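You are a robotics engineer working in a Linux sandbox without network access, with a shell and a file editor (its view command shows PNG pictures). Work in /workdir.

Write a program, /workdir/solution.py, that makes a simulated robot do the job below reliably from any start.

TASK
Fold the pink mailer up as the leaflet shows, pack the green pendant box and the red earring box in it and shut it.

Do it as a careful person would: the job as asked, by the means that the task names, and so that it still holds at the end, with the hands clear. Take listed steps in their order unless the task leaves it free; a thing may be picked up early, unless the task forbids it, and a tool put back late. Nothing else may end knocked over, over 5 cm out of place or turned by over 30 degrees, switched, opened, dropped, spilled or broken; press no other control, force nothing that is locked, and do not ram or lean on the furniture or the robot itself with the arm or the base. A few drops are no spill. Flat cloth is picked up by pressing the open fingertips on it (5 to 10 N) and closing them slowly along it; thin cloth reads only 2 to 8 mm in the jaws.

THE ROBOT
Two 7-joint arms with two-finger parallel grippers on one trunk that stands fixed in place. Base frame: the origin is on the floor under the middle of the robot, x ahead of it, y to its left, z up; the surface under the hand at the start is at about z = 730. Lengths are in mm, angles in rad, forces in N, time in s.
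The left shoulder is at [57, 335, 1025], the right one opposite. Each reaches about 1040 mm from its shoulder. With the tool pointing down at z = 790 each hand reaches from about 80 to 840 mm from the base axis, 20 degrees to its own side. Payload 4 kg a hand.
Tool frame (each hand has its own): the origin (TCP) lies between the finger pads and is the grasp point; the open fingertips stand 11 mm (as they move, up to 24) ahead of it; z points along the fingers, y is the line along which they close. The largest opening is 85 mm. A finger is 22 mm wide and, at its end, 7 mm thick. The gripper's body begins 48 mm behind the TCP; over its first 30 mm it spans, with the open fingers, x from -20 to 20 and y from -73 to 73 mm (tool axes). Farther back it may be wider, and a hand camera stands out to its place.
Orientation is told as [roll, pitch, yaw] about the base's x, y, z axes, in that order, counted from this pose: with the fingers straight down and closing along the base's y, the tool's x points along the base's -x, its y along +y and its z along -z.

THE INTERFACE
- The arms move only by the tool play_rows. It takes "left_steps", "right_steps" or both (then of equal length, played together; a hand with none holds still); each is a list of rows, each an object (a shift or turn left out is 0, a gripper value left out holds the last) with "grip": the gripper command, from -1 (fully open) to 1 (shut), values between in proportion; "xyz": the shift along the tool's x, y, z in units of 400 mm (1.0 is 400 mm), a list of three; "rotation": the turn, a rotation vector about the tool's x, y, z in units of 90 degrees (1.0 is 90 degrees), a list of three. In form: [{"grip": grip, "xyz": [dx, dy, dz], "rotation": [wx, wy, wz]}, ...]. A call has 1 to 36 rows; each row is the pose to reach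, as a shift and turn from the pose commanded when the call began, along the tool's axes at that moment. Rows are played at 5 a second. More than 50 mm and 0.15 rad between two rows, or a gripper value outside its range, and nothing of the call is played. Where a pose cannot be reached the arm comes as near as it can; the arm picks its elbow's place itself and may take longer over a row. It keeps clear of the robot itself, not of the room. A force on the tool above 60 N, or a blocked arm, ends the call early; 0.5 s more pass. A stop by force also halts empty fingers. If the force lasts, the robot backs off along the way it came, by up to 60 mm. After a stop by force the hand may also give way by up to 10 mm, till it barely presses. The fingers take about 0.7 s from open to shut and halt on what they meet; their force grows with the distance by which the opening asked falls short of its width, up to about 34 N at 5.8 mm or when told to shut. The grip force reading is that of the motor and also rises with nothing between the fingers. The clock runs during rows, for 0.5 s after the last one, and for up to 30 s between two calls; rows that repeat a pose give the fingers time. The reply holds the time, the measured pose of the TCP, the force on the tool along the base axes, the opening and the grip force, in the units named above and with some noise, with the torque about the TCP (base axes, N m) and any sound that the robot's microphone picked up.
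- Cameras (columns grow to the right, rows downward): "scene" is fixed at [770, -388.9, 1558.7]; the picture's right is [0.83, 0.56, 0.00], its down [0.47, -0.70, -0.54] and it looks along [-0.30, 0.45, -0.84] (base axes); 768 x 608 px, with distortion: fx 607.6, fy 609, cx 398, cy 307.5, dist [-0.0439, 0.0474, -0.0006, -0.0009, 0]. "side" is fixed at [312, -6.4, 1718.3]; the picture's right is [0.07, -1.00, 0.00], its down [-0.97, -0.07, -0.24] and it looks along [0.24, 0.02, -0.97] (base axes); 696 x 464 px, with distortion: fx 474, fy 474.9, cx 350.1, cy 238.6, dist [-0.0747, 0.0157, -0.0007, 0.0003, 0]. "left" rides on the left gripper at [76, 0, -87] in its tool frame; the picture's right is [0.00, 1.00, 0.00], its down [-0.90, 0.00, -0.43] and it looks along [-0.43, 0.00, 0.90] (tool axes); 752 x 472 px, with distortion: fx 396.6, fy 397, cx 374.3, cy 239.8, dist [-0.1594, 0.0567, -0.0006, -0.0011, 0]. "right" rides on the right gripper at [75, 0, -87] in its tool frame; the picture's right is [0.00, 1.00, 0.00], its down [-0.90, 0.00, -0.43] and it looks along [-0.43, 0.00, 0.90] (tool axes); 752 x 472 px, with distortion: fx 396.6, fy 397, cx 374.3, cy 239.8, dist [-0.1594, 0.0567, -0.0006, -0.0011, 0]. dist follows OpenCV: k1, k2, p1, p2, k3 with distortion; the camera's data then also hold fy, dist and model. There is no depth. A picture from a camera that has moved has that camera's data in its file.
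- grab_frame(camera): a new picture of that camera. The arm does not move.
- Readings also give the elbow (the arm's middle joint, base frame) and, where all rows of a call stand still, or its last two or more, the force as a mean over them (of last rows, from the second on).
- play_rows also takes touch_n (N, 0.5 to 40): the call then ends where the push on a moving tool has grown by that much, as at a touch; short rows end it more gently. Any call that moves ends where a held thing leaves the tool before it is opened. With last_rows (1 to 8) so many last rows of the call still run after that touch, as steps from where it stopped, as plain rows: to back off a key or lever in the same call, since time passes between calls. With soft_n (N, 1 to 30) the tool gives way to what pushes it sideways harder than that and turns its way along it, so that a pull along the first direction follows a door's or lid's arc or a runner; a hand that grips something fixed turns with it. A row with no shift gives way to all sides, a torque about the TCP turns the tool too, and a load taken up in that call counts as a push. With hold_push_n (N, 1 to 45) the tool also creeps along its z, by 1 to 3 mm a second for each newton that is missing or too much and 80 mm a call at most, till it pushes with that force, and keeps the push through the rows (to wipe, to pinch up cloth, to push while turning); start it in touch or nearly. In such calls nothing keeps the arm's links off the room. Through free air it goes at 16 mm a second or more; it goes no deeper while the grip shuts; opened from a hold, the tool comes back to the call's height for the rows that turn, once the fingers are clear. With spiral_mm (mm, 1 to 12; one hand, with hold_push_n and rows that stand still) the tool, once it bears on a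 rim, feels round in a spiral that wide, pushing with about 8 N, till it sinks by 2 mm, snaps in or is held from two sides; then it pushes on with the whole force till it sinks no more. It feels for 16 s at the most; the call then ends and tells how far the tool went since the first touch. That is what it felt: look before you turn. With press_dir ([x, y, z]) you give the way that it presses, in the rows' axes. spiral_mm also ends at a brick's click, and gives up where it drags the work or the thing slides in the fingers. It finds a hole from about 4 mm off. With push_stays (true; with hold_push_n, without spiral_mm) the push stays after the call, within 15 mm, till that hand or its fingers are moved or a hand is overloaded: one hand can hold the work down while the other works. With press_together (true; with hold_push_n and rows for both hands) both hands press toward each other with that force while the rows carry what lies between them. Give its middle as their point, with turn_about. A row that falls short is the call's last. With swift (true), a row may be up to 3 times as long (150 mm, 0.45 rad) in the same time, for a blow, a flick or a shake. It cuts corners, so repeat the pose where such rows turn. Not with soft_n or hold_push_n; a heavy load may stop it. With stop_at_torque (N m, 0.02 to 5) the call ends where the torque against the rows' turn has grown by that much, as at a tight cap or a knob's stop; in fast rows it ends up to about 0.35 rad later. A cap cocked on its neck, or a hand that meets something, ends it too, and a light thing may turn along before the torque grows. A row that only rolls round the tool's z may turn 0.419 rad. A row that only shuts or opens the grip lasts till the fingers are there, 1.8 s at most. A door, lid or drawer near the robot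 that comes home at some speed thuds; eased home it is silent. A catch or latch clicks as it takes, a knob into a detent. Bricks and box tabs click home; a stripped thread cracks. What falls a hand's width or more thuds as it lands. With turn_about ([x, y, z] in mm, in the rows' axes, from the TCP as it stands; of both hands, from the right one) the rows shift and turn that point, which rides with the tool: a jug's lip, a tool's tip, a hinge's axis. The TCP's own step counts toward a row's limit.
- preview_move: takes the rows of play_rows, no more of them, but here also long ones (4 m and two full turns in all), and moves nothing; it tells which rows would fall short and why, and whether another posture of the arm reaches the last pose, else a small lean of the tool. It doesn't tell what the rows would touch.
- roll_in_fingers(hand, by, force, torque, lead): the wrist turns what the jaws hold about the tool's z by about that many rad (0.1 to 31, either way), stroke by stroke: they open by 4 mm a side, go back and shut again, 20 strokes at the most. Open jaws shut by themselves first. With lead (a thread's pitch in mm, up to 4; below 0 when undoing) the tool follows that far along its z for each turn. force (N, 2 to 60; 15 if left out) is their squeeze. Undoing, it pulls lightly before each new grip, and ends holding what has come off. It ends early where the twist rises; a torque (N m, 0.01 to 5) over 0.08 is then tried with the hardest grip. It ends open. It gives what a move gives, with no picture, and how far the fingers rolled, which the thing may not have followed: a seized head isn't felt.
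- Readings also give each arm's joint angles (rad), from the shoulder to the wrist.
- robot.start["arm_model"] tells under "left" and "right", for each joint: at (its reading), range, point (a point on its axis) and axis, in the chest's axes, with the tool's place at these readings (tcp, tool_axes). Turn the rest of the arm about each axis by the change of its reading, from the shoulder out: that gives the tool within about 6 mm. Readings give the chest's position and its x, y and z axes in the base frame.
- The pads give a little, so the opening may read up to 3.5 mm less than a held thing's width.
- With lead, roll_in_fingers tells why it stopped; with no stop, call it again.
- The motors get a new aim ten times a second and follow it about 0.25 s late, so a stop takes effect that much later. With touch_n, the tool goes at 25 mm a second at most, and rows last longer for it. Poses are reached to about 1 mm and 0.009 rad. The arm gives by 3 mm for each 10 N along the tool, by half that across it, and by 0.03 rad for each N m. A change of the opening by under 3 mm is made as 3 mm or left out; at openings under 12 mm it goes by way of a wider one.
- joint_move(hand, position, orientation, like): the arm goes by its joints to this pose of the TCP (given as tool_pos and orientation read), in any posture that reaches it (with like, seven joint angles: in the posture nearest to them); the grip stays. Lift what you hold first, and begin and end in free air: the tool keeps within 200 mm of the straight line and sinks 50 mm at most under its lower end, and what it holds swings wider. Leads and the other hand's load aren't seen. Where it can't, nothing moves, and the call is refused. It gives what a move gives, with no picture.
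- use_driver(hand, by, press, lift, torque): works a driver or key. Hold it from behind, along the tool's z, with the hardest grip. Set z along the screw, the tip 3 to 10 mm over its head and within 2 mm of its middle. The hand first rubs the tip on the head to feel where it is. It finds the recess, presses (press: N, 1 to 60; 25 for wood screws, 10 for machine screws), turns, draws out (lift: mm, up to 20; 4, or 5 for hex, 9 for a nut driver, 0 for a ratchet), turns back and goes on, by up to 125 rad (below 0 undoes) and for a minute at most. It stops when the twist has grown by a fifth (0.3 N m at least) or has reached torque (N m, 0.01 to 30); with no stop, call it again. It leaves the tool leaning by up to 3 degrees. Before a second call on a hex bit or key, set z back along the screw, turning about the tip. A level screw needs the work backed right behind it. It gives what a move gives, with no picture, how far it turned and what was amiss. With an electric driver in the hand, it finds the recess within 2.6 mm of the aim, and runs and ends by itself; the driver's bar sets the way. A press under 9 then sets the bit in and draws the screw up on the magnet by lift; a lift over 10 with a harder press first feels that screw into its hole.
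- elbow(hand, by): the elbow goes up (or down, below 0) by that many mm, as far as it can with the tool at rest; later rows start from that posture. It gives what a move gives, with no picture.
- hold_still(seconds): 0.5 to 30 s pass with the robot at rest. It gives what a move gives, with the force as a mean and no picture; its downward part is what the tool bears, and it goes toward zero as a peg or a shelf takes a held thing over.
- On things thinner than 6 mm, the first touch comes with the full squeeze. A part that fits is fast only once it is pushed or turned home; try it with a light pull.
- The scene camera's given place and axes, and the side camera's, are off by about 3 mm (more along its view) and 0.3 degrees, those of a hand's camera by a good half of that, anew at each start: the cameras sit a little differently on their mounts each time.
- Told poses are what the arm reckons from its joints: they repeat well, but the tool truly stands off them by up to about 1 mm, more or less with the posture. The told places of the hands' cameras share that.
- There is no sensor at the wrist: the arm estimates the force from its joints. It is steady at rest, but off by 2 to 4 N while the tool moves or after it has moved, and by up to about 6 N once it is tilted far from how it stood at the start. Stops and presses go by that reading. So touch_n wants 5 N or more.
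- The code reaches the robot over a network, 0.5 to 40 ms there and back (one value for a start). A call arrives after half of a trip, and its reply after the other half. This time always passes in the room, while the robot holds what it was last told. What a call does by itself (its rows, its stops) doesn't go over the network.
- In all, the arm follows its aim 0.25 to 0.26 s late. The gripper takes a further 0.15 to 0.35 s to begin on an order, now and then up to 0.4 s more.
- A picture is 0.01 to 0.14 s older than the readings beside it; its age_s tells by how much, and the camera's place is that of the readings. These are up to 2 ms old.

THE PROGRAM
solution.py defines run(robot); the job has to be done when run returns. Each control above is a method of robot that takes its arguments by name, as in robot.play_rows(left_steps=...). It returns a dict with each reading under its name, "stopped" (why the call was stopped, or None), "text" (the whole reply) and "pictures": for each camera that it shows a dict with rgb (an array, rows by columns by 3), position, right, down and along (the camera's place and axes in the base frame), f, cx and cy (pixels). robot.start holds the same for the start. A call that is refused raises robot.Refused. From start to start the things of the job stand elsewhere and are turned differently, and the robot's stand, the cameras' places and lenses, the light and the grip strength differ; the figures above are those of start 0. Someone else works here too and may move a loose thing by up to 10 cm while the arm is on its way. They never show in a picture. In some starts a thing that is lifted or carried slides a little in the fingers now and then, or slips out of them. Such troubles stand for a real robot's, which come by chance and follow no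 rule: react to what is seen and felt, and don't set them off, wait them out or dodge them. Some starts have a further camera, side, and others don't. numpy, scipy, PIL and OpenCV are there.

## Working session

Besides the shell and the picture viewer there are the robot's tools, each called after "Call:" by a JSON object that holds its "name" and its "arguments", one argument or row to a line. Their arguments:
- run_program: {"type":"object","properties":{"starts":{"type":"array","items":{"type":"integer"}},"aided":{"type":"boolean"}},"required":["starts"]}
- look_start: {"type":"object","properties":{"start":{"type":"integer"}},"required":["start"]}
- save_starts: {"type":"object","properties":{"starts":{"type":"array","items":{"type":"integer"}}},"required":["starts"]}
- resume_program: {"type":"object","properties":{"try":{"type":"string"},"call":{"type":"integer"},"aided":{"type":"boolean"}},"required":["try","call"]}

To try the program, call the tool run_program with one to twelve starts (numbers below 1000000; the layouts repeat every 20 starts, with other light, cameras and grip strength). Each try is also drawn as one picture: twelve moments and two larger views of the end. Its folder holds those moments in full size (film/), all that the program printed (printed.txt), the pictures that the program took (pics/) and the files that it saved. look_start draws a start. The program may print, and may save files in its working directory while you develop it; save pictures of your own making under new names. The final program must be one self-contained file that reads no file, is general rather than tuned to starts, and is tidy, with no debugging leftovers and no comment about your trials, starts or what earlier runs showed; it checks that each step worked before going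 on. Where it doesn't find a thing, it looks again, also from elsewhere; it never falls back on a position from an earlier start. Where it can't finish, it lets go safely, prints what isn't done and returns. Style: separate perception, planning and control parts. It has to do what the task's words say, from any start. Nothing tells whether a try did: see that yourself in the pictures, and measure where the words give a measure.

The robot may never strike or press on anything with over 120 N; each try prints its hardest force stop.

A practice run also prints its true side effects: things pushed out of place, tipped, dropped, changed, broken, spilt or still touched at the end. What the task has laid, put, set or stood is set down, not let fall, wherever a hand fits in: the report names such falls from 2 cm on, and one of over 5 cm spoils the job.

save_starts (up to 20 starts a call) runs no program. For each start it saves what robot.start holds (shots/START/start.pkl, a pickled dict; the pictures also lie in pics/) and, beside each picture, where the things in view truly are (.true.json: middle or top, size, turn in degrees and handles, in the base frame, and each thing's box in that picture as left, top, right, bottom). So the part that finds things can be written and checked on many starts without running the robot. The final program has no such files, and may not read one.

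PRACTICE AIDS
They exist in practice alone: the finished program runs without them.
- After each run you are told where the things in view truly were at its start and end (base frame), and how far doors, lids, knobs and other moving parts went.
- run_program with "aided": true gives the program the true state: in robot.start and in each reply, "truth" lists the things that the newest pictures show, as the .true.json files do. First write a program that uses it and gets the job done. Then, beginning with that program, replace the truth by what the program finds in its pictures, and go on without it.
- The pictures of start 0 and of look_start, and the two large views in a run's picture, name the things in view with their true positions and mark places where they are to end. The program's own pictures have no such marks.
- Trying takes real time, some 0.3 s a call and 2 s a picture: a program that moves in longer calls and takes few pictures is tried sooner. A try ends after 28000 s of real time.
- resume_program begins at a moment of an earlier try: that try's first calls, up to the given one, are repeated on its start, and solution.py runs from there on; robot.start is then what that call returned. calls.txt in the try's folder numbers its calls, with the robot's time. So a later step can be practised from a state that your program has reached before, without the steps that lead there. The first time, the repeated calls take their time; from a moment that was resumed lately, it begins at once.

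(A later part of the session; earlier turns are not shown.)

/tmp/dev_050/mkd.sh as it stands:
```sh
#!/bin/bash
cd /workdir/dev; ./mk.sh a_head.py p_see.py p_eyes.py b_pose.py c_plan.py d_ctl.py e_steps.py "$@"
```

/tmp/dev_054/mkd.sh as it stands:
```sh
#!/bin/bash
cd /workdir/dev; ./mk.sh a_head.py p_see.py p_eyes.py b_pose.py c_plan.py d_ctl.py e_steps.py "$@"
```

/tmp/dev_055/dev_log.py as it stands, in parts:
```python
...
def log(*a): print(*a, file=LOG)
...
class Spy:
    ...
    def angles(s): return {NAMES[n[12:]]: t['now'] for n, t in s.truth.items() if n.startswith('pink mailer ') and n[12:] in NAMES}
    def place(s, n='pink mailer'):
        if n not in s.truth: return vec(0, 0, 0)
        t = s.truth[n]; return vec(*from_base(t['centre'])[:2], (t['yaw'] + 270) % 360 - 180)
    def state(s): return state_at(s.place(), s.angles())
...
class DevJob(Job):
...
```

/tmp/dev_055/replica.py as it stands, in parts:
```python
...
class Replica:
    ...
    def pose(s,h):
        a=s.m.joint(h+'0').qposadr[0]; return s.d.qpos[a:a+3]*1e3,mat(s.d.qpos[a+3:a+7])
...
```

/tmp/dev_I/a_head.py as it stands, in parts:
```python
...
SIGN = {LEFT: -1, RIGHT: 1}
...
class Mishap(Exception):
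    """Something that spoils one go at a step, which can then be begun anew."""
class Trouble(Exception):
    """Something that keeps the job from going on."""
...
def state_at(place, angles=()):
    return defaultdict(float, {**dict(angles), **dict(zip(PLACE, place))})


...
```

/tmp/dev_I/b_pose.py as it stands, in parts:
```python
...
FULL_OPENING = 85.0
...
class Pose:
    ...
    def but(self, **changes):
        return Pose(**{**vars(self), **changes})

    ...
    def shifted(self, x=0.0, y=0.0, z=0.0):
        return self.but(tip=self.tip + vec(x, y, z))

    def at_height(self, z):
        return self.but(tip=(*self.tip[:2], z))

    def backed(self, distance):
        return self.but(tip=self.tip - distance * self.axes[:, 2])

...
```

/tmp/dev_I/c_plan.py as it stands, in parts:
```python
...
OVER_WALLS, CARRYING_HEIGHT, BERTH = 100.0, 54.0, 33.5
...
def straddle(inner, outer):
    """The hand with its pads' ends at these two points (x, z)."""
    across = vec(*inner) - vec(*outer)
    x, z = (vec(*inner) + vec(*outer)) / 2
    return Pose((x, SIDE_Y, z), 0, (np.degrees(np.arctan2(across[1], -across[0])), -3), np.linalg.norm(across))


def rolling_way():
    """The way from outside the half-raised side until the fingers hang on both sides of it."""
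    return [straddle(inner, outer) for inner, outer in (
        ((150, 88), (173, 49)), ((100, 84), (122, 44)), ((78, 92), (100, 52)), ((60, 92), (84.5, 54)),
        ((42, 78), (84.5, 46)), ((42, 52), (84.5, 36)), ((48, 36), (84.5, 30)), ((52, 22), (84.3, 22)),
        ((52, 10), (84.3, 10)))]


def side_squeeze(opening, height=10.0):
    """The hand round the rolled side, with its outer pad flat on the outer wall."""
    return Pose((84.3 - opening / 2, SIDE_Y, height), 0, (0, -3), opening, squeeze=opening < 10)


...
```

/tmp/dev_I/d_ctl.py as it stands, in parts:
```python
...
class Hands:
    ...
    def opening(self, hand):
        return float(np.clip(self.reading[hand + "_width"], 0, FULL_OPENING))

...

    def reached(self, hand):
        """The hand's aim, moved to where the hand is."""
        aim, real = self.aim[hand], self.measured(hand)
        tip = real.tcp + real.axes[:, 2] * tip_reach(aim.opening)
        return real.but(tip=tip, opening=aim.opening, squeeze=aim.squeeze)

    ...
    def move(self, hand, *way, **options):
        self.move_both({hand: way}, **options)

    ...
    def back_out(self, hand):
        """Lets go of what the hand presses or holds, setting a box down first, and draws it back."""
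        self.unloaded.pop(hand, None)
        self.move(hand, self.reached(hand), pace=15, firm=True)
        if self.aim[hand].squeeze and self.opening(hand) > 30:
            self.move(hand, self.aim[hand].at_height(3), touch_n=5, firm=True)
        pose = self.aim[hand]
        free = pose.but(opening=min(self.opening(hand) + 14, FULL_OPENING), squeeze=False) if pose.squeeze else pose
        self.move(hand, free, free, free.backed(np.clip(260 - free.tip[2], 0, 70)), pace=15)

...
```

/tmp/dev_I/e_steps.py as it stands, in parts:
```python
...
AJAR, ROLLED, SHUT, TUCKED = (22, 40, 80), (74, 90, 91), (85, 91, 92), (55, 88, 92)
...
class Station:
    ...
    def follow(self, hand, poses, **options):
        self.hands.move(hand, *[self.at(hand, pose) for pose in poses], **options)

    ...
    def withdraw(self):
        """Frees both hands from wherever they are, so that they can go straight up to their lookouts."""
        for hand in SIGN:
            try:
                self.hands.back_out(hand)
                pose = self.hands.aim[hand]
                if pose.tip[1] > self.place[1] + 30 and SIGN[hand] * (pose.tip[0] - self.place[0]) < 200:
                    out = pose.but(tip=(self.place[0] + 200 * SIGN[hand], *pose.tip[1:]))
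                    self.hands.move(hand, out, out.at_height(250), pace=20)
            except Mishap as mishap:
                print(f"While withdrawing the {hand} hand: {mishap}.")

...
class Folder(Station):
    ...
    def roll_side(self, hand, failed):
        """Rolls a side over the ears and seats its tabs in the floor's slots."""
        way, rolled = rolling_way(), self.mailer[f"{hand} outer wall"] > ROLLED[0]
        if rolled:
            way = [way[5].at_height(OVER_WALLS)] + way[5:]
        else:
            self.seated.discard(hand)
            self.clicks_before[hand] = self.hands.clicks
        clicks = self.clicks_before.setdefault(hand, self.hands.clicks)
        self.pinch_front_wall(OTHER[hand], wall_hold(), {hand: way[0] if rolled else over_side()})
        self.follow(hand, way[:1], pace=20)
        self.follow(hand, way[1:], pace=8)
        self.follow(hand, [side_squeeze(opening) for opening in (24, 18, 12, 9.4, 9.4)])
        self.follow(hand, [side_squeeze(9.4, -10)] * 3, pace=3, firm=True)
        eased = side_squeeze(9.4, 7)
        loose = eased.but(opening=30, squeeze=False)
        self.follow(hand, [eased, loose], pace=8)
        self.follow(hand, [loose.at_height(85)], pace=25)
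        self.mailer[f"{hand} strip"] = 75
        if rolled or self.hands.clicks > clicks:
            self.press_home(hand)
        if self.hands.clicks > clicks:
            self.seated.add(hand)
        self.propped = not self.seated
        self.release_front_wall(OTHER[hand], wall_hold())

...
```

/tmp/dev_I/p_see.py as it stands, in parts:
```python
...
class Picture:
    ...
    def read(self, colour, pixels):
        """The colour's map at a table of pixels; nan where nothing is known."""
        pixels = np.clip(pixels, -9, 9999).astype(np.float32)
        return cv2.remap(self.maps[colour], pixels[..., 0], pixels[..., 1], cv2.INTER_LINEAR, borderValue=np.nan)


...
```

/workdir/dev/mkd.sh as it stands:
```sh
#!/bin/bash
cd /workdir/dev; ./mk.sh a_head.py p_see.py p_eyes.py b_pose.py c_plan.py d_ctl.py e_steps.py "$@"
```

```bash
cd /workdir/dev; cat > x6.py <<'E'

RESUME = ('068_start265', 8, ('left',))
_state = Spy.state
def _st(s):
    d = {'front wall': 88, 'back wall': 88, **{f'{h} {e} ear': 89 for h in SIGN for e in ('front', 'back')}}
    return state_at(s.place(), {**d, **s.angles()})
Spy.state = _st
_perform = DevJob.perform
def _p(s, step):
    log({k: round(v, 1) for k, v in s.eyes.spy.state().items()}); _perform(s, step); s.steps[1:] = []
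DevJob.perform = _p
E
./mkd.sh dev_log.py x6.py
```

```text
ok
```

Call:
{"name": "resume_program", "arguments": {
  "try": "068_start265",
  "call": 259,
  "aided": true
}}

```text
start 265: the program ran to its end; ended at 786 s after 156 calls; force stops 0; side effects: none; picture: runs/069_start265/film.png
truly, at the start (base frame, mm): pink mailer middle [342.0, 219.0, 731.0], turned -117.0 degrees; green pendant box middle [581.0, -44.0, 740.0], turned -64.0 degrees; pink mailer inside top [346.0, 217.0, 733.0], turned -117.0 degrees; red earring box middle [498.0, -37.0, 741.0], turned -88.0 degrees; folded teal t-shirt middle [415.0, -202.0, 760.0], turned -89.0 degrees; pink mailer right lid wing middle [451.0, 56.0, 731.0], turned to 0.0 degrees (shut 90.0, open 0.0); pink mailer right back ear middle [371.0, 88.0, 731.0], turned to 0.0 degrees (shut 90.0, open 0.0); folded teal t-shirt middle [423.0, -198.0, 740.0], turned -91.0 degrees; pink mailer left inner wall middle [427.0, 386.0, 731.0], turned to 0.0 degrees (shut 90.0, open 0.0); pink mailer right inner wall middle [257.0, 52.0, 731.0], turned to 0.0 degrees (shut 90.0, open 0.0); pink mailer right wall top middle [273.0, 84.0, 731.0], turned to 0.0 degrees (shut 90.0, open 0.0); pink mailer left wall top middle [411.0, 354.0, 731.0], turned to 0.0 degrees (shut 90.0, open 0.0); blue t-shirt middle [538.0, 602.0, 757.0], its own corners (two of the hem, then the upper outer ends) [[586.0, 657.0, 769.0], [588.0, 506.0, 736.0], [442.0, 587.0, 735.0], [569.0, 676.0, 761.0]], the middle of its top edge [583.0, 668.0, 736.0], 25% lying open; pink mailer right outer wall middle [289.0, 116.0, 731.0], turned to -0.0 degrees (shut 90.0, open 0.0); pink mailer left outer wall middle [394.0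, 322.0, 731.0], turned to -0.0 degrees (shut 90.0, open 0.0); pink mailer left back ear middle [465.0, 273.0, 731.0], turned to 0.0 degrees (shut 90.0, open 0.0)
truly, at the end (base frame, mm): pink mailer middle [456.0, 202.0, 785.0], turned -121.0 degrees; green pendant box middle [581.0, -44.0, 740.0], turned -64.0 degrees; pink mailer inside top [457.0, 201.0, 782.0], turned -121.0 degrees; red earring box middle [596.0, -136.0, 741.0], turned -90.0 degrees; pink mailer right front ear middle [441.0, 118.0, 816.0], turned to 89.5 degrees (shut 90.0, open 0.0); pink mailer front wall middle [483.0, 186.0, 839.0], turned to 90.3 degrees (shut 90.0, open 0.0); pink mailer right outer wall middle [441.0, 114.0, 786.0], turned to 89.6 degrees (shut 90.0, open 0.0); pink mailer right inner wall middle [445.0, 119.0, 786.0], turned to 92.8 degrees (shut 90.0, open 0.0); pink mailer right wall top middle [470.0, 100.0, 786.0], turned to 86.5 degrees (shut 90.0, open 0.0); pink mailer right back ear middle [441.0, 117.0, 755.0], turned to 89.5 degrees (shut 90.0, open 0.0); pink mailer left front ear middle [524.0, 255.0, 816.0], turned to 89.5 degrees (shut 90.0, open 0.0); pink mailer left inner wall middle [524.0, 250.0, 786.0], turned to 87.2 degrees (shut 90.0, open 0.0); pink mailer right lid wing middle [507.0, 59.0, 732.0], turned to 0.6 degrees (shut 90.0, open 0.0); pink mailer left outer wall middle [527.0, 256.0, 786.0], turned to 89.6 degrees (shut 90.0, open 0.0); pink mailer left wall top middle [553.0, 237.0, 786.0], turned to 92.2 degrees (shut 90.0, open 0.0); pink mailer back wall middle [484.0, 185.0, 731.0], turned to 89.7 degrees (shut 90.0, open 0.0)
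truly, parts that move: pink mailer right lid wing turns from 90 (shut) to 0 (open) degrees: 0 at the start, -3.2 to 0.6 on the way, 0.6 at the end; pink mailer right back ear turns from 90 (shut) to 0 (open) degrees: 0 at the start, -27.8 to 158.1 on the way, 89.5 at the end; pink mailer left inner wall turns from 90 (shut) to 0 (open) degrees: 0 at the start, -0.1 to 110.4 on the way, 87.2 at the end; pink mailer right inner wall turns from 90 (shut) to 0 (open) degrees: 0 at the start, 0 to 107.3 on the way, 92.8 at the end; pink mailer right wall top turns from 90 (shut) to 0 (open) degrees: 0 at the start, -4.9 to 99.3 on the way, 86.5 at the end; pink mailer left wall top turns from 90 (shut) to 0 (open) degrees: 0 at the start, -5.2 to 96.6 on the way, 92.2 at the end; pink mailer right outer wall turns from 90 (shut) to 0 (open) degrees: -0 at the start, -0.3 to 90.4 on the way, 89.6 at the end; pink mailer left outer wall turns from 90 (shut) to 0 (open) degrees: -0 at the start, -0 to 90.4 on the way, 89.6 at the end
While rolling the right side into its slots: a hand met something.
While looking: stopped in row 3 (left hand): the arm was blocked (hand on something outside).
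While rolling the right side into its slots: a hand met something.
While looking: stopped in row 4 (left hand): the arm was blocked.
Stopped: the mailer is not to be seen. #154 t786
back=90 flap=0 front=90 LBE=90 LFE=90 LI=87 LO=90 LS=92 LW=1 lid=-0 RBE=90 RFE=90 RI=93 RO=90 RS=86 RW=1 -202,456,-31
```

```bash
cd /workdir/dev; grep -v "BOX" ../runs/069_start265/log.txt | sed 's/|j[-0-9,]*\]/]/g' | cut -c1-230 | head -90
```

```text
#3 t554 look:1181/views L[-128,-92,292|-0,-1,-3|w85] R[127,-26,292|1,0,0|w85] LFE=90 LO=90 LS=93 RBE=90 RFE=90 RI=100 RO=90 RS=79 @p-181,410,1 @g44,581,26 z10 @r136,596,0 z11
  LOOK err -1.4,-1.3,0.1 sup 0.98 LI=86/0 0.1s
{'front wall': 88, 'back wall': 88, 'left front ear': 89.5, 'left back ear': 89, 'right front ear': 89.5, 'right back ear': 89.5, 'flap': 0.2, 'right wing': 0.1, 'left wing': 1.1, 'lid': -0.4, 'right strip': 79.0, 'left strip': 92
===== rolling the right side into its slots
#6 t559 _p:1823/turn_to L[-56,-65,110|-2,-1,-2|w60] R[63,-7,100|2,-0,2|w46] front=90 LI=87
  CONFIRM False err -1.4,-1.3,0.1 n146 m0.96
#9 t562 _p:1823/pinch_front_wall L[-37,-54,33|-0,0,-1|w3] LBE=90 @p-181,408,1
  CONFIRM False err -1.4,0.7,0.1 n99 m0.96
#12 t563 _p:1823/roll_side R[63,-4,100|2,1,2|w46] 
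#13 t567 _p:1823/roll_side R[69,-5,9|3,-0,2|w32] back=89 RI=98 RS=81 ['heard: click, click']
#14 t568 _p:1823/roll_side R[80,-5,10|1,2,3|w9] 
#15 t571 _p:1823/roll_side R[79,-5,9|11,-6,36|w9] 
#16 t572 _p:1823/roll_side R[80,-4,7|1,1,-0|w30] 
#17 t574 _p:1823/roll_side R[80,-4,85|-1,1,1|w30] 
#18 t575 _p:1823/press_home R[77,-4,74|0,-1,1|w0] 
#19 t577 _p:1823/press_home R[76,-4,67|5,-5,27|w0] RI=86 RS=94
#20 t578 _p:1823/press_home R[78,-4,74|2,1,1|w0] 
#21 t580 _p:1823/release_front_wall L[-53,-57,96|-0,-2,1|w60]  @p-181,404,1
#22 t585 _p:1823/views L[-129,-88,292|1,-1,0|w85] R[125,-22,292|-1,-1,2|w85] 
  LOOK err -1.2,-0.7,0.3 sup 0.96 RO=89/90 RI=93/86 0.4s
#25 t588 _p:1823/turn_to L[-31,-64,113|1,-1,-1|w60] R[245,-10,270|-1,1,2|w85] 
  CONFIRM False err -1.2,-0.7,0.3 n192 m0.96
#28 t591 _p:1823/pinch_front_wall L[-32,-54,34|-1,-1,0|w3]  @p-181,402,2
  CONFIRM False err -1.2,1.3,-0.7 n164 m0.94
#31 t594 _p:1823/slide L[-31,-54,34|-0,-1,-2|w3]  @p-175,421,0 tilt1
#32 t596 _p:1823/release_front_wall L[-31,-55,98|-0,-2,-1|w60]  @p-175,416,0
#33 t599 _p:1823/views L[-128,-89,292|-0,-2,0|w85] R[127,-18,292|-0,-1,1|w85] 
  LOOK err -0.7,-1.4,-0.0 sup 0.97  0.1s
#36 t604 _p:1823/turn_to L[-56,-65,111|1,-2,1|w60] R[63,-7,100|1,1,3|w46] 
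  CONFIRM False err -0.7,-1.4,-0.0 n135 m0.97
#39 t607 _p:1823/pinch_front_wall L[-37,-54,34|-0,-2,-0|w3]  @p-175,414,0
  CONFIRM False err -0.7,0.6,-0.0 n100 m0.91
#42 t608 _p:1823/roll_side R[63,-5,100|2,1,2|w46] 
#43 t612 _p:1823/roll_side R[69,-4,10|2,1,2|w32] 
#44 t613 _p:1823/roll_side R[80,-4,10|0,-0,2|w9] RI=88 RS=92
#45 t616 _p:1823/roll_side R[80,-4,10|11,-8,38|w9] 
#46 t618 _p:1823/roll_side R[80,-4,7|0,-0,3|w30] 
#47 t619 _p:1823/roll_side R[80,-5,85|1,-2,0|w30] 
#48 t620 _p:1823/press_home R[78,-4,74|0,-1,1|w0] 
#49 t622 _p:1823/press_home R[77,-4,67|7,-4,27|w0] RI=86 RS=94
#50 t623 _p:1823/press_home R[78,-5,74|0,1,2|w0] 
#51 t625 _p:1823/release_front_wall L[-53,-58,97|0,-2,1|w60]  @p-174,412,0
#52 t631 _p:1823/views L[-128,-92,293|-0,-1,-1|w85] R[125,-22,292|0,0,2|w85] 
  LOOK err -0.9,-2.0,0.0 sup 0.96 RO=88/90 RI=92/86 0.4s
#55 t636 _p:1823/turn_to L[-55,-65,110|1,-1,-1|w60] R[64,-7,100|-1,-1,1|w45] 
  CONFIRM False err -0.9,-2.0,0.0 n136 m0.96
#58 t640 _p:1823/pinch_front_wall L[-37,-54,34|0,-2,-1|w3]  @p-174,409,0
  CONFIRM False err -0.9,1.0,0.0 n101 m0.88
#61 t641 _p:1823/roll_side R[64,-4,100|0,1,1|w45] 
#62 t644 _p:1823/roll_side R[69,-4,10|4,0,1|w32] RS=92
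#63 t646 _p:1823/roll_side R[80,-4,10|3,2,2|w9] RI=89
#64 t648 _p:1823/roll_side R[80,-5,10|12,-8,37|w9] 
#65 t650 _p:1823/roll_side R[79,-5,7|2,0,2|w30] 
#66 t651 _p:1823/roll_side R[80,-5,85|-1,-0,-0|w30] 
#67 t653 _p:1823/press_home R[78,-5,74|2,0,3|w0] 
#68 t654 _p:1823/press_home R[76,-5,67|5,-4,25|w0] RI=86 RS=94
#69 t655 _p:1823/press_home R[77,-4,74|2,-0,1|w0] 
#70 t658 _p:1823/release_front_wall L[-54,-57,96|-0,-1,-1|w60]  @p-173,406,0
#71 t663 _p:1823/views L[-128,-90,292|0,-3,-1|w85] R[126,-20,292|1,0,0|w85] 
  LOOK err -1.3,-1.4,0.1 sup 0.97 RO=88/90 RI=92/86 0.4s
#74 t665 _p:1823/unwind R[126,-19,400|2,1,2|w85] 
#75 t668 _p:1823/unwind L[-129,-90,292|0,-2,-0|w85] R[125,-20,400|-1,0,-0|w85] 
#76 t669 _p:1823/unwind R[125,-19,292|2,0,1|w85] 
#77 t672 _p:1823/turn_to L[-31,-65,113|-1,-1,-1|w60] R[238,-8,270|1,0,2|w85] 
  CONFIRM False err -1.3,-1.4,0.1 n198 m0.96
#80 t676 _p:1823/pinch_front_wall L[-31,-54,35|2,-0,-0|w3]  @p-174,404,1
  CONFIRM False err -0.3,0.6,-0.9 n169 m0.95
#83 t678 _p:1823/slide L[-32,-54,34|0,-1,-1|w3]  @p-175,421,1
#84 t680 _p:1823/release_front_wall L[-31,-56,98|-0,-1,-1|w60]  @p-175,416,0
#85 t683 _p:1823/views L[-128,-88,292|-1,-0,1|w85] R[126,-18,292|-0,-1,2|w85] 
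  LOOK err -0.9,-1.2,0.2 sup 0.97  0.1s
#88 t688 _p:1823/turn_to L[-56,-65,111|-0,-0,1|w60] R[62,-5,99|-0,1,1|w45] 
  CONFIRM False err -0.9,-1.2,0.2 n138 m0.97
#91 t692 _p:1823/pinch_front_wall L[-37,-54,34|-0,-1,-1|w3]  @p-175,414,0
  CONFIRM False err -0.9,0.8,0.2 n101 m0.92
#94 t692 _p:1823/roll_side R[62,-3,100|-0,1,0|w45] 
#95 t696 _p:1823/roll_side R[88,-1,19|22,-1,20|w45]  @p-186,415,2
#96 t697 _p:1823/back_out L[-37,-55,34|-11,-1,-0|w3] R[88,-2,19|15,2,18|w46]  @p-191,414,3
#97 t699 _p:1823/back_out L[-41,-54,102|-0,-1,1|w17] R[87,-2,19|4,1,14|w45]  @p-198,413,1
#98 t700 _p:1823/back_out R[88,-0,19|2,0,2|w45] 
#99 t702 _p:1823/back_out R[70,-1,89|1,2,-1|w43]  @p-179,411,0 tilt16
#100 t704 _p:1823/views L[-68,-51,283|5,-4,3|w16] R[73,-1,258|-4,2,-3|w51]  @p-152,398,-4 tilt7 STOP stopped in row 6 (right hand): the held thing left the tool; the commanded 
#101 t705 _p:1823/views L[-67,-47,330|7,-5,9|w17] R[73,1,294|-4,6,-8|w40] RS=92 @p-152,392,-3 tilt5 STOP stopped in row 3 (left hand): the arm was blocked (hand on something outsid
#102 t707 _p:1823/back_out L[-51,-73,341|12,-5,6|w85] RI=92 RS=87 RW=-3 @p-159,405,-12 tilt2
#103 t708 _p:1823/back_out L[-51,-72,341|12,-5,6|w85] RI=94 RS=85
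#104 t709 _p:1823/back_out R[-4,38,313|2,1,3|w85] RW=-1 @p-85,348,-11 ['heard: thud']
#105 t710 _p:1823/back_out R[-4,38,313|2,0,3|w85] 
#106 t715 _p:1823/views L[-205,-104,290|-1,-1,-0|w85] R[32,12,296|0,1,1|w85] 
#107 t716 _p:1823/settle L[-203,-103,292|-0,-1,-1|w85] R[34,15,292|2,1,3|w85] 
  LOOK err -1.5,-1.5,-0.7 sup 0.92 RO=89/90 RI=88/95 RS=93/84 1.0s
```

```bash
cd /workdir/dev; python3 - <<'E'
s=open('c_plan.py').read()
s=s.replace('''def side_squeeze(opening, height=10.0):''','''def rerolling_way():
    """The way down round a side that is rolled already, with the outer finger well clear of its top."""
    return [straddle((42, z + 16), (91, z)) for z in (OVER_WALLS, 44)] + rolling_way()[5:]


def side_squeeze(opening, height=10.0):''')
open('c_plan.py','w').write(s)
s=open('e_steps.py').read()
a='''        way, rolled = rolling_way(), self.mailer[f"{hand} outer wall"] > ROLLED[0]
        if rolled:
            way = [way[5].at_height(OVER_WALLS)] + way[5:]
        else:
'''
b='''        rolled = self.mailer[f"{hand} outer wall"] > ROLLED[0]
        way = rerolling_way() if rolled else rolling_way()
        if not rolled:
'''
assert a in s; s=s.replace(a,b)
a='''        """Frees both hands from wherever they are, so that they can go straight up to their lookouts."""
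        for hand in SIGN:
'''
b='''        """Frees both hands from wherever they are, so that they can go straight up to their lookouts. One
        that holds the mailer keeps it down until the other one is out."""
        for hand in sorted(SIGN, key=self.hands.holds):
'''
assert a in s; s=s.replace(a,b)
open('e_steps.py','w').write(s)
s=open('d_ctl.py').read()
a='''    def reached(self, hand):'''
b='''    def holds(self, hand):
        return self.aim[hand].squeeze or hand in self.unloaded

    def reached(self, hand):'''
s=s.replace(a,b,1)
a='''        """Lets go of what the hand presses or holds, setting a box down first, and draws it back."""'''
b='''        """Lets go of what the hand presses, holds or straddles, setting a box down first, and draws it back."""'''
assert a in s; s=s.replace(a,b)
a='''        pose = self.aim[hand]
        free = pose.but(opening=min(self.opening(hand) + 14, FULL_OPENING), squeeze=False) if pose.squeeze else pose
        self.move(hand, free, free, free.backed(np.clip(260 - free.tip[2], 0, 70)), pace=15)'''
b='''        free = self.aim[hand]
        if free.squeeze or self.opening(hand) > 8:
            free = free.but(opening=min(self.opening(hand) + 14, FULL_OPENING), squeeze=False)
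        self.move(hand, free, free, free.backed(np.clip(260 - free.tip[2], 0, 70)), pace=15)'''
assert a in s; s=s.replace(a,b)
open('d_ctl.py','w').write(s)
E
cp x6.py x7.py; cat >> x7.py <<'E'
_re = rerolling_way
def rerolling_way():
    w = rolling_way(); return [w[5].at_height(OVER_WALLS).shifted(x=-2.5), w[5].shifted(x=-2.5)] + w[6:]
_rec = DevJob.recover
def _r(s, *a):
    _rec(s, *a); s.n = getattr(s, 'n', 0) + 1
DevJob.recover = _r
_look = DevJob.look
def _l(s, *a):
    _look(s, *a)
    if getattr(s, 'n', 0) >= 2: raise Trouble('enough')
DevJob.look = _l
E
./mkd.sh dev_log.py x7.py
```

```text
ok
```

Call:
{"name": "resume_program", "arguments": {
  "try": "068_start265",
  "call": 259,
  "aided": true
}}

```text
start 265: the program ran to its end; ended at 665 s after 78 calls; force stops 0; side effects: none; picture: runs/070_start265/film.png
truly, at the start (base frame, mm): pink mailer middle [342.0, 219.0, 731.0], turned -117.0 degrees; green pendant box middle [581.0, -44.0, 740.0], turned -64.0 degrees; pink mailer inside top [346.0, 217.0, 733.0], turned -117.0 degrees; red earring box middle [498.0, -37.0, 741.0], turned -88.0 degrees; folded teal t-shirt middle [415.0, -202.0, 760.0], turned -89.0 degrees; pink mailer right lid wing middle [451.0, 56.0, 731.0], turned to 0.0 degrees (shut 90.0, open 0.0); pink mailer right back ear middle [371.0, 88.0, 731.0], turned to 0.0 degrees (shut 90.0, open 0.0); folded teal t-shirt middle [423.0, -198.0, 740.0], turned -91.0 degrees; pink mailer left inner wall middle [427.0, 386.0, 731.0], turned to 0.0 degrees (shut 90.0, open 0.0); pink mailer right inner wall middle [257.0, 52.0, 731.0], turned to 0.0 degrees (shut 90.0, open 0.0); pink mailer right wall top middle [273.0, 84.0, 731.0], turned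 to 0.0 degrees (shut 90.0, open 0.0); pink mailer left wall top middle [411.0, 354.0, 731.0], turned to 0.0 degrees (shut 90.0, open 0.0); blue t-shirt middle [538.0, 602.0, 757.0], its own corners (two of the hem, then the upper outer ends) [[586.0, 657.0, 769.0], [588.0, 506.0, 736.0], [442.0, 587.0, 735.0], [569.0, 676.0, 761.0]], the middle of its top edge [583.0, 668.0, 736.0], 25% lying open; pink mailer right outer wall middle [289.0, 116.0, 731.0], turned to -0.0 degrees (shut 90.0, open 0.0); pink mailer left outer wall middle [394.0, 322.0, 731.0], turned to -0.0 degrees (shut 90.0, open 0.0); pink mailer left back ear middle [465.0, 273.0, 731.0], turned to 0.0 degrees (shut 90.0, open 0.0)
truly, at the end (base frame, mm): pink mailer middle [418.0, 172.0, 731.0], turned -91.0 degrees; green pendant box middle [581.0, -44.0, 740.0], turned -64.0 degrees; pink mailer inside top [422.0, 172.0, 733.0], turned -91.0 degrees; red earring box middle [596.0, -136.0, 741.0], turned -90.0 degrees; pink mailer tuck flap middle [473.0, 171.0, 930.0], turned to 0.2 degrees (shut 90.0, open 0.0); pink mailer right lid wing middle [471.0, 75.0, 849.0], turned to 0.1 degrees (shut 90.0, open 0.0); pink mailer lid middle [472.0, 171.0, 849.0], turned to -0.1 degrees (shut 90.0, open 0.0); pink mailer left lid wing middle [473.0, 267.0, 849.0], turned to 0.9 degrees (shut 90.0, open 0.0); pink mailer right wall top middle [417.0, 92.0, 797.0], turned to 88.6 degrees (shut 90.0, open 0.0); pink mailer left wall top middle [419.0, 252.0, 796.0], turned to 92.2 degrees (shut 90.0, open 0.0); pink mailer right outer wall middle [417.0, 88.0, 764.0], turned to 89.6 degrees (shut 90.0, open 0.0); pink mailer right inner wall middle [417.0, 95.0, 765.0], turned to 90.8 degrees (shut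 90.0, open 0.0); pink mailer left outer wall middle [419.0, 255.0, 764.0], turned to 89.6 degrees (shut 90.0, open 0.0); pink mailer left inner wall middle [419.0, 248.0, 764.0], turned to 87.1 degrees (shut 90.0, open 0.0); pink mailer front wall middle [364.0, 172.0, 764.0], turned to 90.0 degrees (shut 90.0, open 0.0); pink mailer back wall middle [472.0, 171.0, 764.0], turned to 89.8 degrees (shut 90.0, open 0.0)
truly, parts that move: pink mailer right lid wing turns from 90 (shut) to 0 (open) degrees: 0 at the start, 0 to 0.1 on the way, 0.1 at the end; pink mailer right back ear turns from 90 (shut) to 0 (open) degrees: 0 at the start, 0 to 89.5 on the way, 89.5 at the end; pink mailer left inner wall turns from 90 (shut) to 0 (open) degrees: 0 at the start, 0 to 87.1 on the way, 87.1 at the end; pink mailer right inner wall turns from 90 (shut) to 0 (open) degrees: 0 at the start, 0 to 100.2 on the way, 90.8 at the end; pink mailer right wall top turns from 90 (shut) to 0 (open) degrees: 0 at the start, 0 to 89.6 on the way, 88.6 at the end; pink mailer left wall top turns from 90 (shut) to 0 (open) degrees: 0 at the start, 0 to 92.8 on the way, 92.2 at the end; pink mailer right outer wall turns from 90 (shut) to 0 (open) degrees: -0 at the start, -0 to 90.4 on the way, 89.6 at the end; pink mailer left outer wall turns from 90 (shut) to 0 (open) degrees: -0 at the start, -0 to 89.6 on the way, 89.6 at the end
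While rolling the right side into its slots: a hand met something.
While rolling the right side into its slots: a hand met something.
Stopped: enough. #76 t665
back=90 flap=0 front=90 LBE=90 LFE=90 LI=87 LO=90 LS=92 LW=1 lid=-0 RBE=90 RFE=90 RI=91 RO=90 RS=89 RW=0 -172,418,-1
```

```bash
cd /workdir/dev; grep -v "BOX\|CONFIRM" ../runs/070_start265/log.txt | sed 's/|j[-0-9,]*\]/]/g' | cut -c1-200 | sed -n 4,50p
```

```text
===== rolling the right side into its slots
#6 t559 _p:1832/turn_to L[-56,-65,111|-2,-1,-1|w60] R[60,-6,101|2,0,0|w46] back=88
#9 t563 _p:1832/pinch_front_wall L[-37,-55,34|-0,-2,0|w3] LFE=90 RFE=90
#12 t564 _p:1832/roll_side R[60,-5,101|2,0,0|w46] 
#13 t567 _p:1832/roll_side R[88,-2,19|20,-2,18|w45] RI=96 RS=84 @p-191,407,3 ['heard: click, click']
#14 t568 _p:1832/roll_side R[88,-3,19|7,1,14|w45]  @p-188,407,3
#15 t571 _p:1832/roll_side R[88,-4,19|5,0,5|w45]  STOP stopped in row 9 (right hand): the held thing left the tool; the commanded 
#16 t572 _p:1832/roll_side R[87,-2,19|9,-0,10|w45]  @p-191,408,3 STOP stopped in row 1 (right hand): the held thing left the tool; the commanded 
#17 t574 _p:1832/roll_side R[87,-2,19|7,-1,10|w46]  @p-193,409,3 STOP stopped in row 1 (right hand): the held thing left the tool; the commanded 
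#18 t576 _p:1832/roll_side R[87,-2,19|9,-2,7|w46]  STOP stopped in row 1 (right hand): the held thing left the tool; the commanded 
#19 t576 _p:1832/roll_side R[87,-1,18|11,-3,46|w45] RFE=91 @p-195,409,3
#20 t582 _p:1832/roll_side R[88,-2,19|4,4,21|w46] 
#21 t584 _p:1832/roll_side L[-49,-56,43|9,-4,25|w4] R[62,-7,81|-11,3,-15|w44] RFE=90 RS=82 @p-172,411,-1 tilt22
#22 t585 _p:1832/press_home L[-48,-55,42|11,-2,24|w4] R[63,-7,78|-5,2,-1|w44] 
#23 t586 _p:1832/press_home L[-47,-55,39|6,-1,14|w3] R[71,-5,63|1,3,7|w45]  @p-179,411,1 tilt15
#24 t588 _p:1832/press_home L[-47,-55,40|4,-5,18|w3] R[68,-6,71|-5,2,-13|w44]  @p-176,410,0 tilt18
#25 t590 _p:1832/press_home L[-46,-55,38|4,-2,9|w3] R[73,-4,57|-0,2,8|w45] RI=98 @p-180,410,1 tilt13
#26 t591 _p:1832/press_home L[-47,-56,40|4,-3,17|w3] R[69,-6,70|-7,2,-12|w44]  @p-176,410,0 tilt17
#27 t593 _p:1832/release_front_wall L[-61,-63,96|0,-2,-1|w60]  @p-170,411,0 tilt21
#28 t598 _p:1832/views L[-183,-58,291|-0,-1,-0|w85] R[78,-53,290|1,1,2|w85]  @p-146,416,14 ['heard: thud']
#29 t598 _p:1832/settle L[-183,-58,291|-1,-1,0|w85] R[81,-53,292|-0,0,2|w85] 
  LOOK err -0.8,1.0,0.2 sup 0.94 RO=91/90 RI=96/98 RS=93/82 0.8s
#32 t602 _p:1832/turn_to L[-30,-62,113|-0,-1,1|w60] R[227,-76,271|1,0,2|w85] back=90
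#35 t606 _p:1832/pinch_front_wall L[-30,-54,34|-1,-1,0|w3] 
#38 t608 _p:1832/slide L[-31,-54,34|0,-0,-0|w3]  @p-175,422,0
#39 t610 _p:1832/release_front_wall L[-31,-60,99|0,-2,-1|w60] 
#40 t613 _p:1832/views L[-129,-91,291|-1,-2,1|w85] R[125,-23,292|1,-0,2|w85] 
  LOOK err -1.2,-1.3,-0.3 sup 0.97 RS=93/82 RI=86/98 0.1s
#43 t618 _p:1832/turn_to L[-56,-63,110|-0,-2,0|w60] R[60,-6,100|1,2,4|w46] 
#46 t622 _p:1832/pinch_front_wall L[-36,-54,34|-0,0,1|w3] RBE=90 @p-174,419,-1
#49 t623 _p:1832/roll_side R[60,-3,100|0,0,0|w46] 
#50 t626 _p:1832/roll_side R[88,1,19|23,-0,20|w44] RI=93 RS=87 @p-184,419,1
#51 t626 _p:1832/back_out R[88,-0,19|8,0,5|w45]  @p-179,421,1
#52 t629 _p:1832/back_out R[79,-1,89|2,-0,0|w67]  @p-174,420,-1
#53 t630 _p:1832/back_out L[-36,-54,34|-2,-1,-0|w3] 
#54 t632 _p:1832/back_out L[-54,-54,101|-0,-1,-0|w17] 
#55 t637 _p:1832/views L[-127,-94,292|-0,-2,-1|w85] R[125,-21,292|2,-0,-0|w85] 
  LOOK err -0.8,-1.7,0.3 sup 0.95 RO=90/90 RI=93/93 0.5s
#58 t642 _p:1832/turn_to L[-55,-64,110|-0,-1,2|w60] R[60,-5,100|0,1,2|w45] 
#61 t646 _p:1832/pinch_front_wall L[-36,-55,34|1,-2,-1|w3]  @p-173,418,-1
#64 t647 _p:1832/roll_side R[61,-4,100|2,1,3|w45] 
#65 t650 _p:1832/roll_side R[88,-1,19|23,0,21|w44] RI=91 RS=90 @p-182,417,1
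#66 t651 _p:1832/back_out R[88,-1,19|8,-0,6|w45]  @p-178,418,1
#67 t653 _p:1832/back_out R[78,-1,88|2,-0,1|w61]  @p-172,417,-1
#68 t654 _p:1832/back_out L[-37,-55,34|-1,-2,0|w3] 
#69 t656 _p:1832/back_out L[-54,-55,103|-0,-2,-2|w17] 
#70 t661 _p:1832/views L[-127,-96,292|-0,-1,1|w85] R[125,-22,292|1,1,3|w85] 
```

```bash
cd /workdir/dev; grep -h "roll_side" ../runs/06[167]*/log.txt | grep -o "[LR]\[-\?\(6[5-9]\|7[0-4]\),[-0-9]*,\(8\|9\|1[0-9]\)|[-0-9,]*|w[0-9]*" | sed 's/.*|w//' | sort -n | uniq -c; python3 - <<'E'
s=open('e_steps.py').read()
a='''        self.follow(hand, way[1:], pace=8)
        self.follow(hand, [side_squeeze(opening)'''
b='''        self.follow(hand, way[1:], pace=8)
        if self.hands.opening(hand) > way[-1].opening + 7:
            raise Mishap("a finger is caught on the side")
        self.follow(hand, [side_squeeze(opening)'''
assert a in s; s=s.replace(a,b)
open('e_steps.py','w').write(s)
E
cp x6.py x7.py; cat >> x7.py <<'E'
_re = rerolling_way; _k = [0]
def rerolling_way():
    _k[0] += 1; return [p.shifted(x=(0, -2.5, -3.5, 2.5, -2.5, 0, 0, 0)[_k[0] - 1]) for p in _re()]
_look = DevJob.look
def _l(s, *a):
    _look(s, *a)
    if _k[0] >= 5: raise Trouble('enough')
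DevJob.look = _l
E
./mkd.sh dev_log.py x7.py
```

```text
      1 31
     32 32
     32 33
      3 34
ok
```

Call:
{"name": "resume_program", "arguments": {
  "try": "068_start265",
  "call": 259,
  "aided": true
}}

```text
start 265: the program ran to its end; ended at 764 s after 134 calls; force stops 0; side effects: none; picture: runs/071_start265/film.png
truly, at the start (base frame, mm): pink mailer middle [342.0, 219.0, 731.0], turned -117.0 degrees; green pendant box middle [581.0, -44.0, 740.0], turned -64.0 degrees; pink mailer inside top [346.0, 217.0, 733.0], turned -117.0 degrees; red earring box middle [498.0, -37.0, 741.0], turned -88.0 degrees; folded teal t-shirt middle [415.0, -202.0, 760.0], turned -89.0 degrees; pink mailer right lid wing middle [451.0, 56.0, 731.0], turned to 0.0 degrees (shut 90.0, open 0.0); pink mailer right back ear middle [371.0, 88.0, 731.0], turned to 0.0 degrees (shut 90.0, open 0.0); folded teal t-shirt middle [423.0, -198.0, 740.0], turned -91.0 degrees; pink mailer left inner wall middle [427.0, 386.0, 731.0], turned to 0.0 degrees (shut 90.0, open 0.0); pink mailer right inner wall middle [257.0, 52.0, 731.0], turned to 0.0 degrees (shut 90.0, open 0.0); pink mailer right wall top middle [273.0, 84.0, 731.0], turned to 0.0 degrees (shut 90.0, open 0.0); pink mailer left wall top middle [411.0, 354.0, 731.0], turned to 0.0 degrees (shut 90.0, open 0.0); blue t-shirt middle [538.0, 602.0, 757.0], its own corners (two of the hem, then the upper outer ends) [[586.0, 657.0, 769.0], [588.0, 506.0, 736.0], [442.0, 587.0, 735.0], [569.0, 676.0, 761.0]], the middle of its top edge [583.0, 668.0, 736.0], 25% lying open; pink mailer right outer wall middle [289.0, 116.0, 731.0], turned to -0.0 degrees (shut 90.0, open 0.0);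 pink mailer left outer wall middle [394.0, 322.0, 731.0], turned to -0.0 degrees (shut 90.0, open 0.0); pink mailer left back ear middle [465.0, 273.0, 731.0], turned to 0.0 degrees (shut 90.0, open 0.0)
truly, at the end (base frame, mm): pink mailer middle [412.0, 174.0, 731.0], turned -90.0 degrees; green pendant box middle [581.0, -44.0, 740.0], turned -64.0 degrees; pink mailer inside top [416.0, 174.0, 733.0], turned -90.0 degrees; red earring box middle [596.0, -136.0, 741.0], turned -90.0 degrees; pink mailer tuck flap middle [466.0, 173.0, 930.0], turned to 0.2 degrees (shut 90.0, open 0.0); pink mailer right lid wing middle [465.0, 77.0, 849.0], turned to 0.1 degrees (shut 90.0, open 0.0); pink mailer left lid wing middle [466.0, 269.0, 849.0], turned to 1.0 degrees (shut 90.0, open 0.0); pink mailer lid middle [466.0, 173.0, 849.0], turned to 0.0 degrees (shut 90.0, open 0.0); pink mailer right wall top middle [411.0, 93.0, 796.0], turned to 93.0 degrees (shut 90.0, open 0.0); pink mailer left wall top middle [412.0, 254.0, 796.0], turned to 91.5 degrees (shut 90.0, open 0.0); pink mailer right outer wall middle [411.0, 90.0, 764.0], turned to 89.6 degrees (shut 90.0, open 0.0); pink mailer right inner wall middle [411.0, 97.0, 764.0], turned to 86.3 degrees (shut 90.0, open 0.0); pink mailer left outer wall middle [413.0, 257.0, 764.0], turned to 89.6 degrees (shut 90.0, open 0.0); pink mailer left inner wall middle [412.0, 250.0, 764.0], turned to 87.9 degrees (shut 90.0, open 0.0); pink mailer front wall middle [358.0, 174.0, 764.0], turned to 90.1 degrees (shut 90.0, open 0.0); pink mailer back wall middle [466.0, 173.0, 764.0], turned to 89.9 degrees (shut 90.0, open 0.0)
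truly, parts that move: pink mailer right lid wing turns from 90 (shut) to 0 (open) degrees: 0 at the start, 0 to 0.1 on the way, 0.1 at the end; pink mailer right back ear turns from 90 (shut) to 0 (open) degrees: 0 at the start, 0 to 89.5 on the way, 89.5 at the end; pink mailer left inner wall turns from 90 (shut) to 0 (open) degrees: 0 at the start, 0 to 87.9 on the way, 87.9 at the end; pink mailer right inner wall turns from 90 (shut) to 0 (open) degrees: 0 at the start, 0 to 100.2 on the way, 86.3 at the end; pink mailer right wall top turns from 90 (shut) to 0 (open) degrees: 0 at the start, 0 to 94.1 on the way, 93 at the end; pink mailer left wall top turns from 90 (shut) to 0 (open) degrees: 0 at the start, 0 to 92.8 on the way, 91.5 at the end; pink mailer right outer wall turns from 90 (shut) to 0 (open) degrees: -0 at the start, -0 to 90.4 on the way, 89.6 at the end; pink mailer left outer wall turns from 90 (shut) to 0 (open) degrees: -0 at the start, -0 to 89.6 on the way, 89.6 at the end
Stopped: enough. #132 t764
back=90 flap=0 front=90 LBE=90 LFE=90 LI=88 LO=90 LS=92 LW=1 lid=0 RBE=90 RFE=90 RI=86 RO=90 RS=93 RW=0 -174,412,0
```

```bash
cd /workdir/dev; grep "roll_side\|press_home\|back_out" ../runs/071_start265/log.txt | sed 's/|j[-0-9,]*\]/]/g; s/_p:[0-9]*\///' | grep -v ",7[345]|\|,8[456]|\|,7|" | cut -c1-140
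```

```text
#12 t565 roll_side R[65,-5,108|-0,0,1|w52] 
#13 t568 roll_side R[69,-5,10|3,1,6|w33] back=90 RI=98 RS=81 ['heard: click, click']
#14 t570 roll_side R[80,-7,9|2,0,-0|w10] 
#15 t572 roll_side R[80,-7,9|12,-6,34|w9]  @p-182,409,2
#19 t579 press_home R[76,-6,67|7,-4,22|w0] RI=86 RS=94
#42 t611 roll_side R[64,-5,108|0,1,1|w51] 
#43 t615 roll_side R[69,-6,10|4,1,6|w32] RI=88 RS=92
#44 t616 roll_side R[80,-5,9|2,0,1|w10] 
#45 t619 roll_side R[80,-6,9|13,-8,36|w9] 
#49 t626 press_home R[77,-4,67|6,-3,22|w0] RS=94
#61 t644 roll_side R[63,-6,109|1,1,4|w51] 
#62 t647 roll_side R[68,-6,12|5,-1,5|w32] RS=91
#63 t649 roll_side R[80,-7,10|1,-0,1|w9] RI=90
#64 t651 roll_side R[80,-7,9|10,-8,32|w9] 
#65 t653 roll_side R[80,-7,8|-1,1,4|w30] 
#68 t658 press_home R[76,-6,67|6,-4,24|w0] RI=86 RS=94
#80 t676 roll_side R[69,-6,108|0,-0,3|w51] 
#81 t679 roll_side R[71,-6,11|1,-1,2|w32] 
#82 t681 roll_side R[80,-6,10|1,1,1|w9] 
#83 t683 roll_side R[80,-6,10|12,-6,34|w9] 
#84 t685 roll_side R[79,-5,8|2,1,-1|w30] RS=92 @p-173,408,1
#87 t689 press_home R[75,-6,67|5,-5,24|w0] RS=94
#116 t735 roll_side R[63,-4,108|3,-1,2|w51] 
#117 t739 roll_side R[69,-3,12|5,-2,5|w32] RI=88 RS=91 @p-176,416,0
#118 t740 roll_side R[79,-5,11|1,-1,1|w9]  @p-174,416,0
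#119 t743 roll_side R[80,-4,9|12,-6,36|w9]  @p-176,416,0
#120 t745 roll_side R[79,-4,8|1,-2,2|w30] RS=90 @p-174,416,0
#123 t750 press_home R[75,-4,67|5,-2,25|w0] RI=86 RS=94
#129 t761 withdraw:1234/back_out L[-128,-90,292|-0,-2,-0|w85] 
#130 t762 withdraw:1234/back_out L[-128,-90,292|-0,-2,-1|w85] 
#131 t763 withdraw:1234/back_out R[126,-21,292|1,0,3|w85] 
#132 t764 withdraw:1234/back_out R[126,-21,292|1,0,3|w85] 
```

```bash
cd /workdir/dev; ls; cat mkd.sh; ./mkd.sh; grep -c "Spy\|pickle\|truth" ../solution.py; wc ../solution.py; diff <(cat /tmp/dev_I/solution.py) ../solution.py
```

```text
a_head.py
ana.py
b_pose.py
c1.py
c10.py
c2.py
c3.py
c4.py
c5.py
c6.py
c7.py
c8.py
c9.py
c_plan.py
cam.py
d_ctl.py
dev_job.py
dev_log.py
dev_truth.py
dry.py
dry.sh
e1.py
e2.py
e3.py
e4.py
e5.py
e6.py
e_steps.py
ev.py
evc.py
evcs.py
evs.py
fitc.py
geo.py
inm.py
inm2.py
k1.py
layouts.pkl
lbe.py
lg.sh
lib0.py
light.py
light2.py
mk.sh
mkd.sh
model.py
old
p_eyes.py
p_see.py
replica.py
resurvey.py
rolls.py
s1.py
s2.py
s3.py
shirts.pkl
sim.py
sm.sh
t1.py
t10.py
t2.py
t3.py
t4.py
t5.py
t6.py
t7.py
t8.py
t9.py
v1.py
walls.py
x1.py
x2.py
x3.py
x4.py
x5.py
x6.py
x7.py
#!/bin/bash
cd /workdir/dev; ./mk.sh a_head.py p_see.py p_eyes.py b_pose.py c_plan.py d_ctl.py e_steps.py "$@"
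ok
0
 1713 10197 86272 ../solution.py
775a776,780
> def rerolling_way():
>     """The way down round a side that is rolled already, with the outer finger well clear of its top."""
>     return [straddle((42, z + 16), (91, z)) for z in (OVER_WALLS, 44)] + rolling_way()[5:]
> 
> 
931a937,939
>     def holds(self, hand):
>         return self.aim[hand].squeeze or hand in self.unloaded
> 
1062c1070
<         """Lets go of what the hand presses or holds, setting a box down first, and draws it back."""
---
>         """Lets go of what the hand presses, holds or straddles, setting a box down first, and draws it back."""
1067,1068c1075,1077
<         pose = self.aim[hand]
<         free = pose.but(opening=min(self.opening(hand) + 14, FULL_OPENING), squeeze=False) if pose.squeeze else pose
---
>         free = self.aim[hand]
>         if free.squeeze or self.opening(hand) > 8:
>             free = free.but(opening=min(self.opening(hand) + 14, FULL_OPENING), squeeze=False)
1221,1222c1230,1232
<         """Frees both hands from wherever they are, so that they can go straight up to their lookouts."""
<         for hand in SIGN:
---
>         """Frees both hands from wherever they are, so that they can go straight up to their lookouts. One
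>         that holds the mailer keeps it down until the other one is out."""
>         for hand in sorted(SIGN, key=self.hands.holds):
1421,1424c1431,1433
<         way, rolled = rolling_way(), self.mailer[f"{hand} outer wall"] > ROLLED[0]
<         if rolled:
<             way = [way[5].at_height(OVER_WALLS)] + way[5:]
<         else:
---
>         rolled = self.mailer[f"{hand} outer wall"] > ROLLED[0]
>         way = rerolling_way() if rolled else rolling_way()
>         if not rolled:
1430a1440,1441
>         if self.hands.opening(hand) > way[-1].opening + 7:
>             raise Mishap("a finger is caught on the side")
```

```bash
mkdir -p /tmp/dev_J && cd /workdir/dev && cp a_head.py p_see.py p_eyes.py b_pose.py c_plan.py d_ctl.py e_steps.py ../solution.py /tmp/dev_J/ && md5sum ../solution.py && python3 -m py_compile ../solution.py && python3 -m pyflakes ../solution.py; echo done
```

```text
225eb58a135cae92e803f96e61a8bf13  ../solution.py
done
python3.13: No module named pyflakes
```

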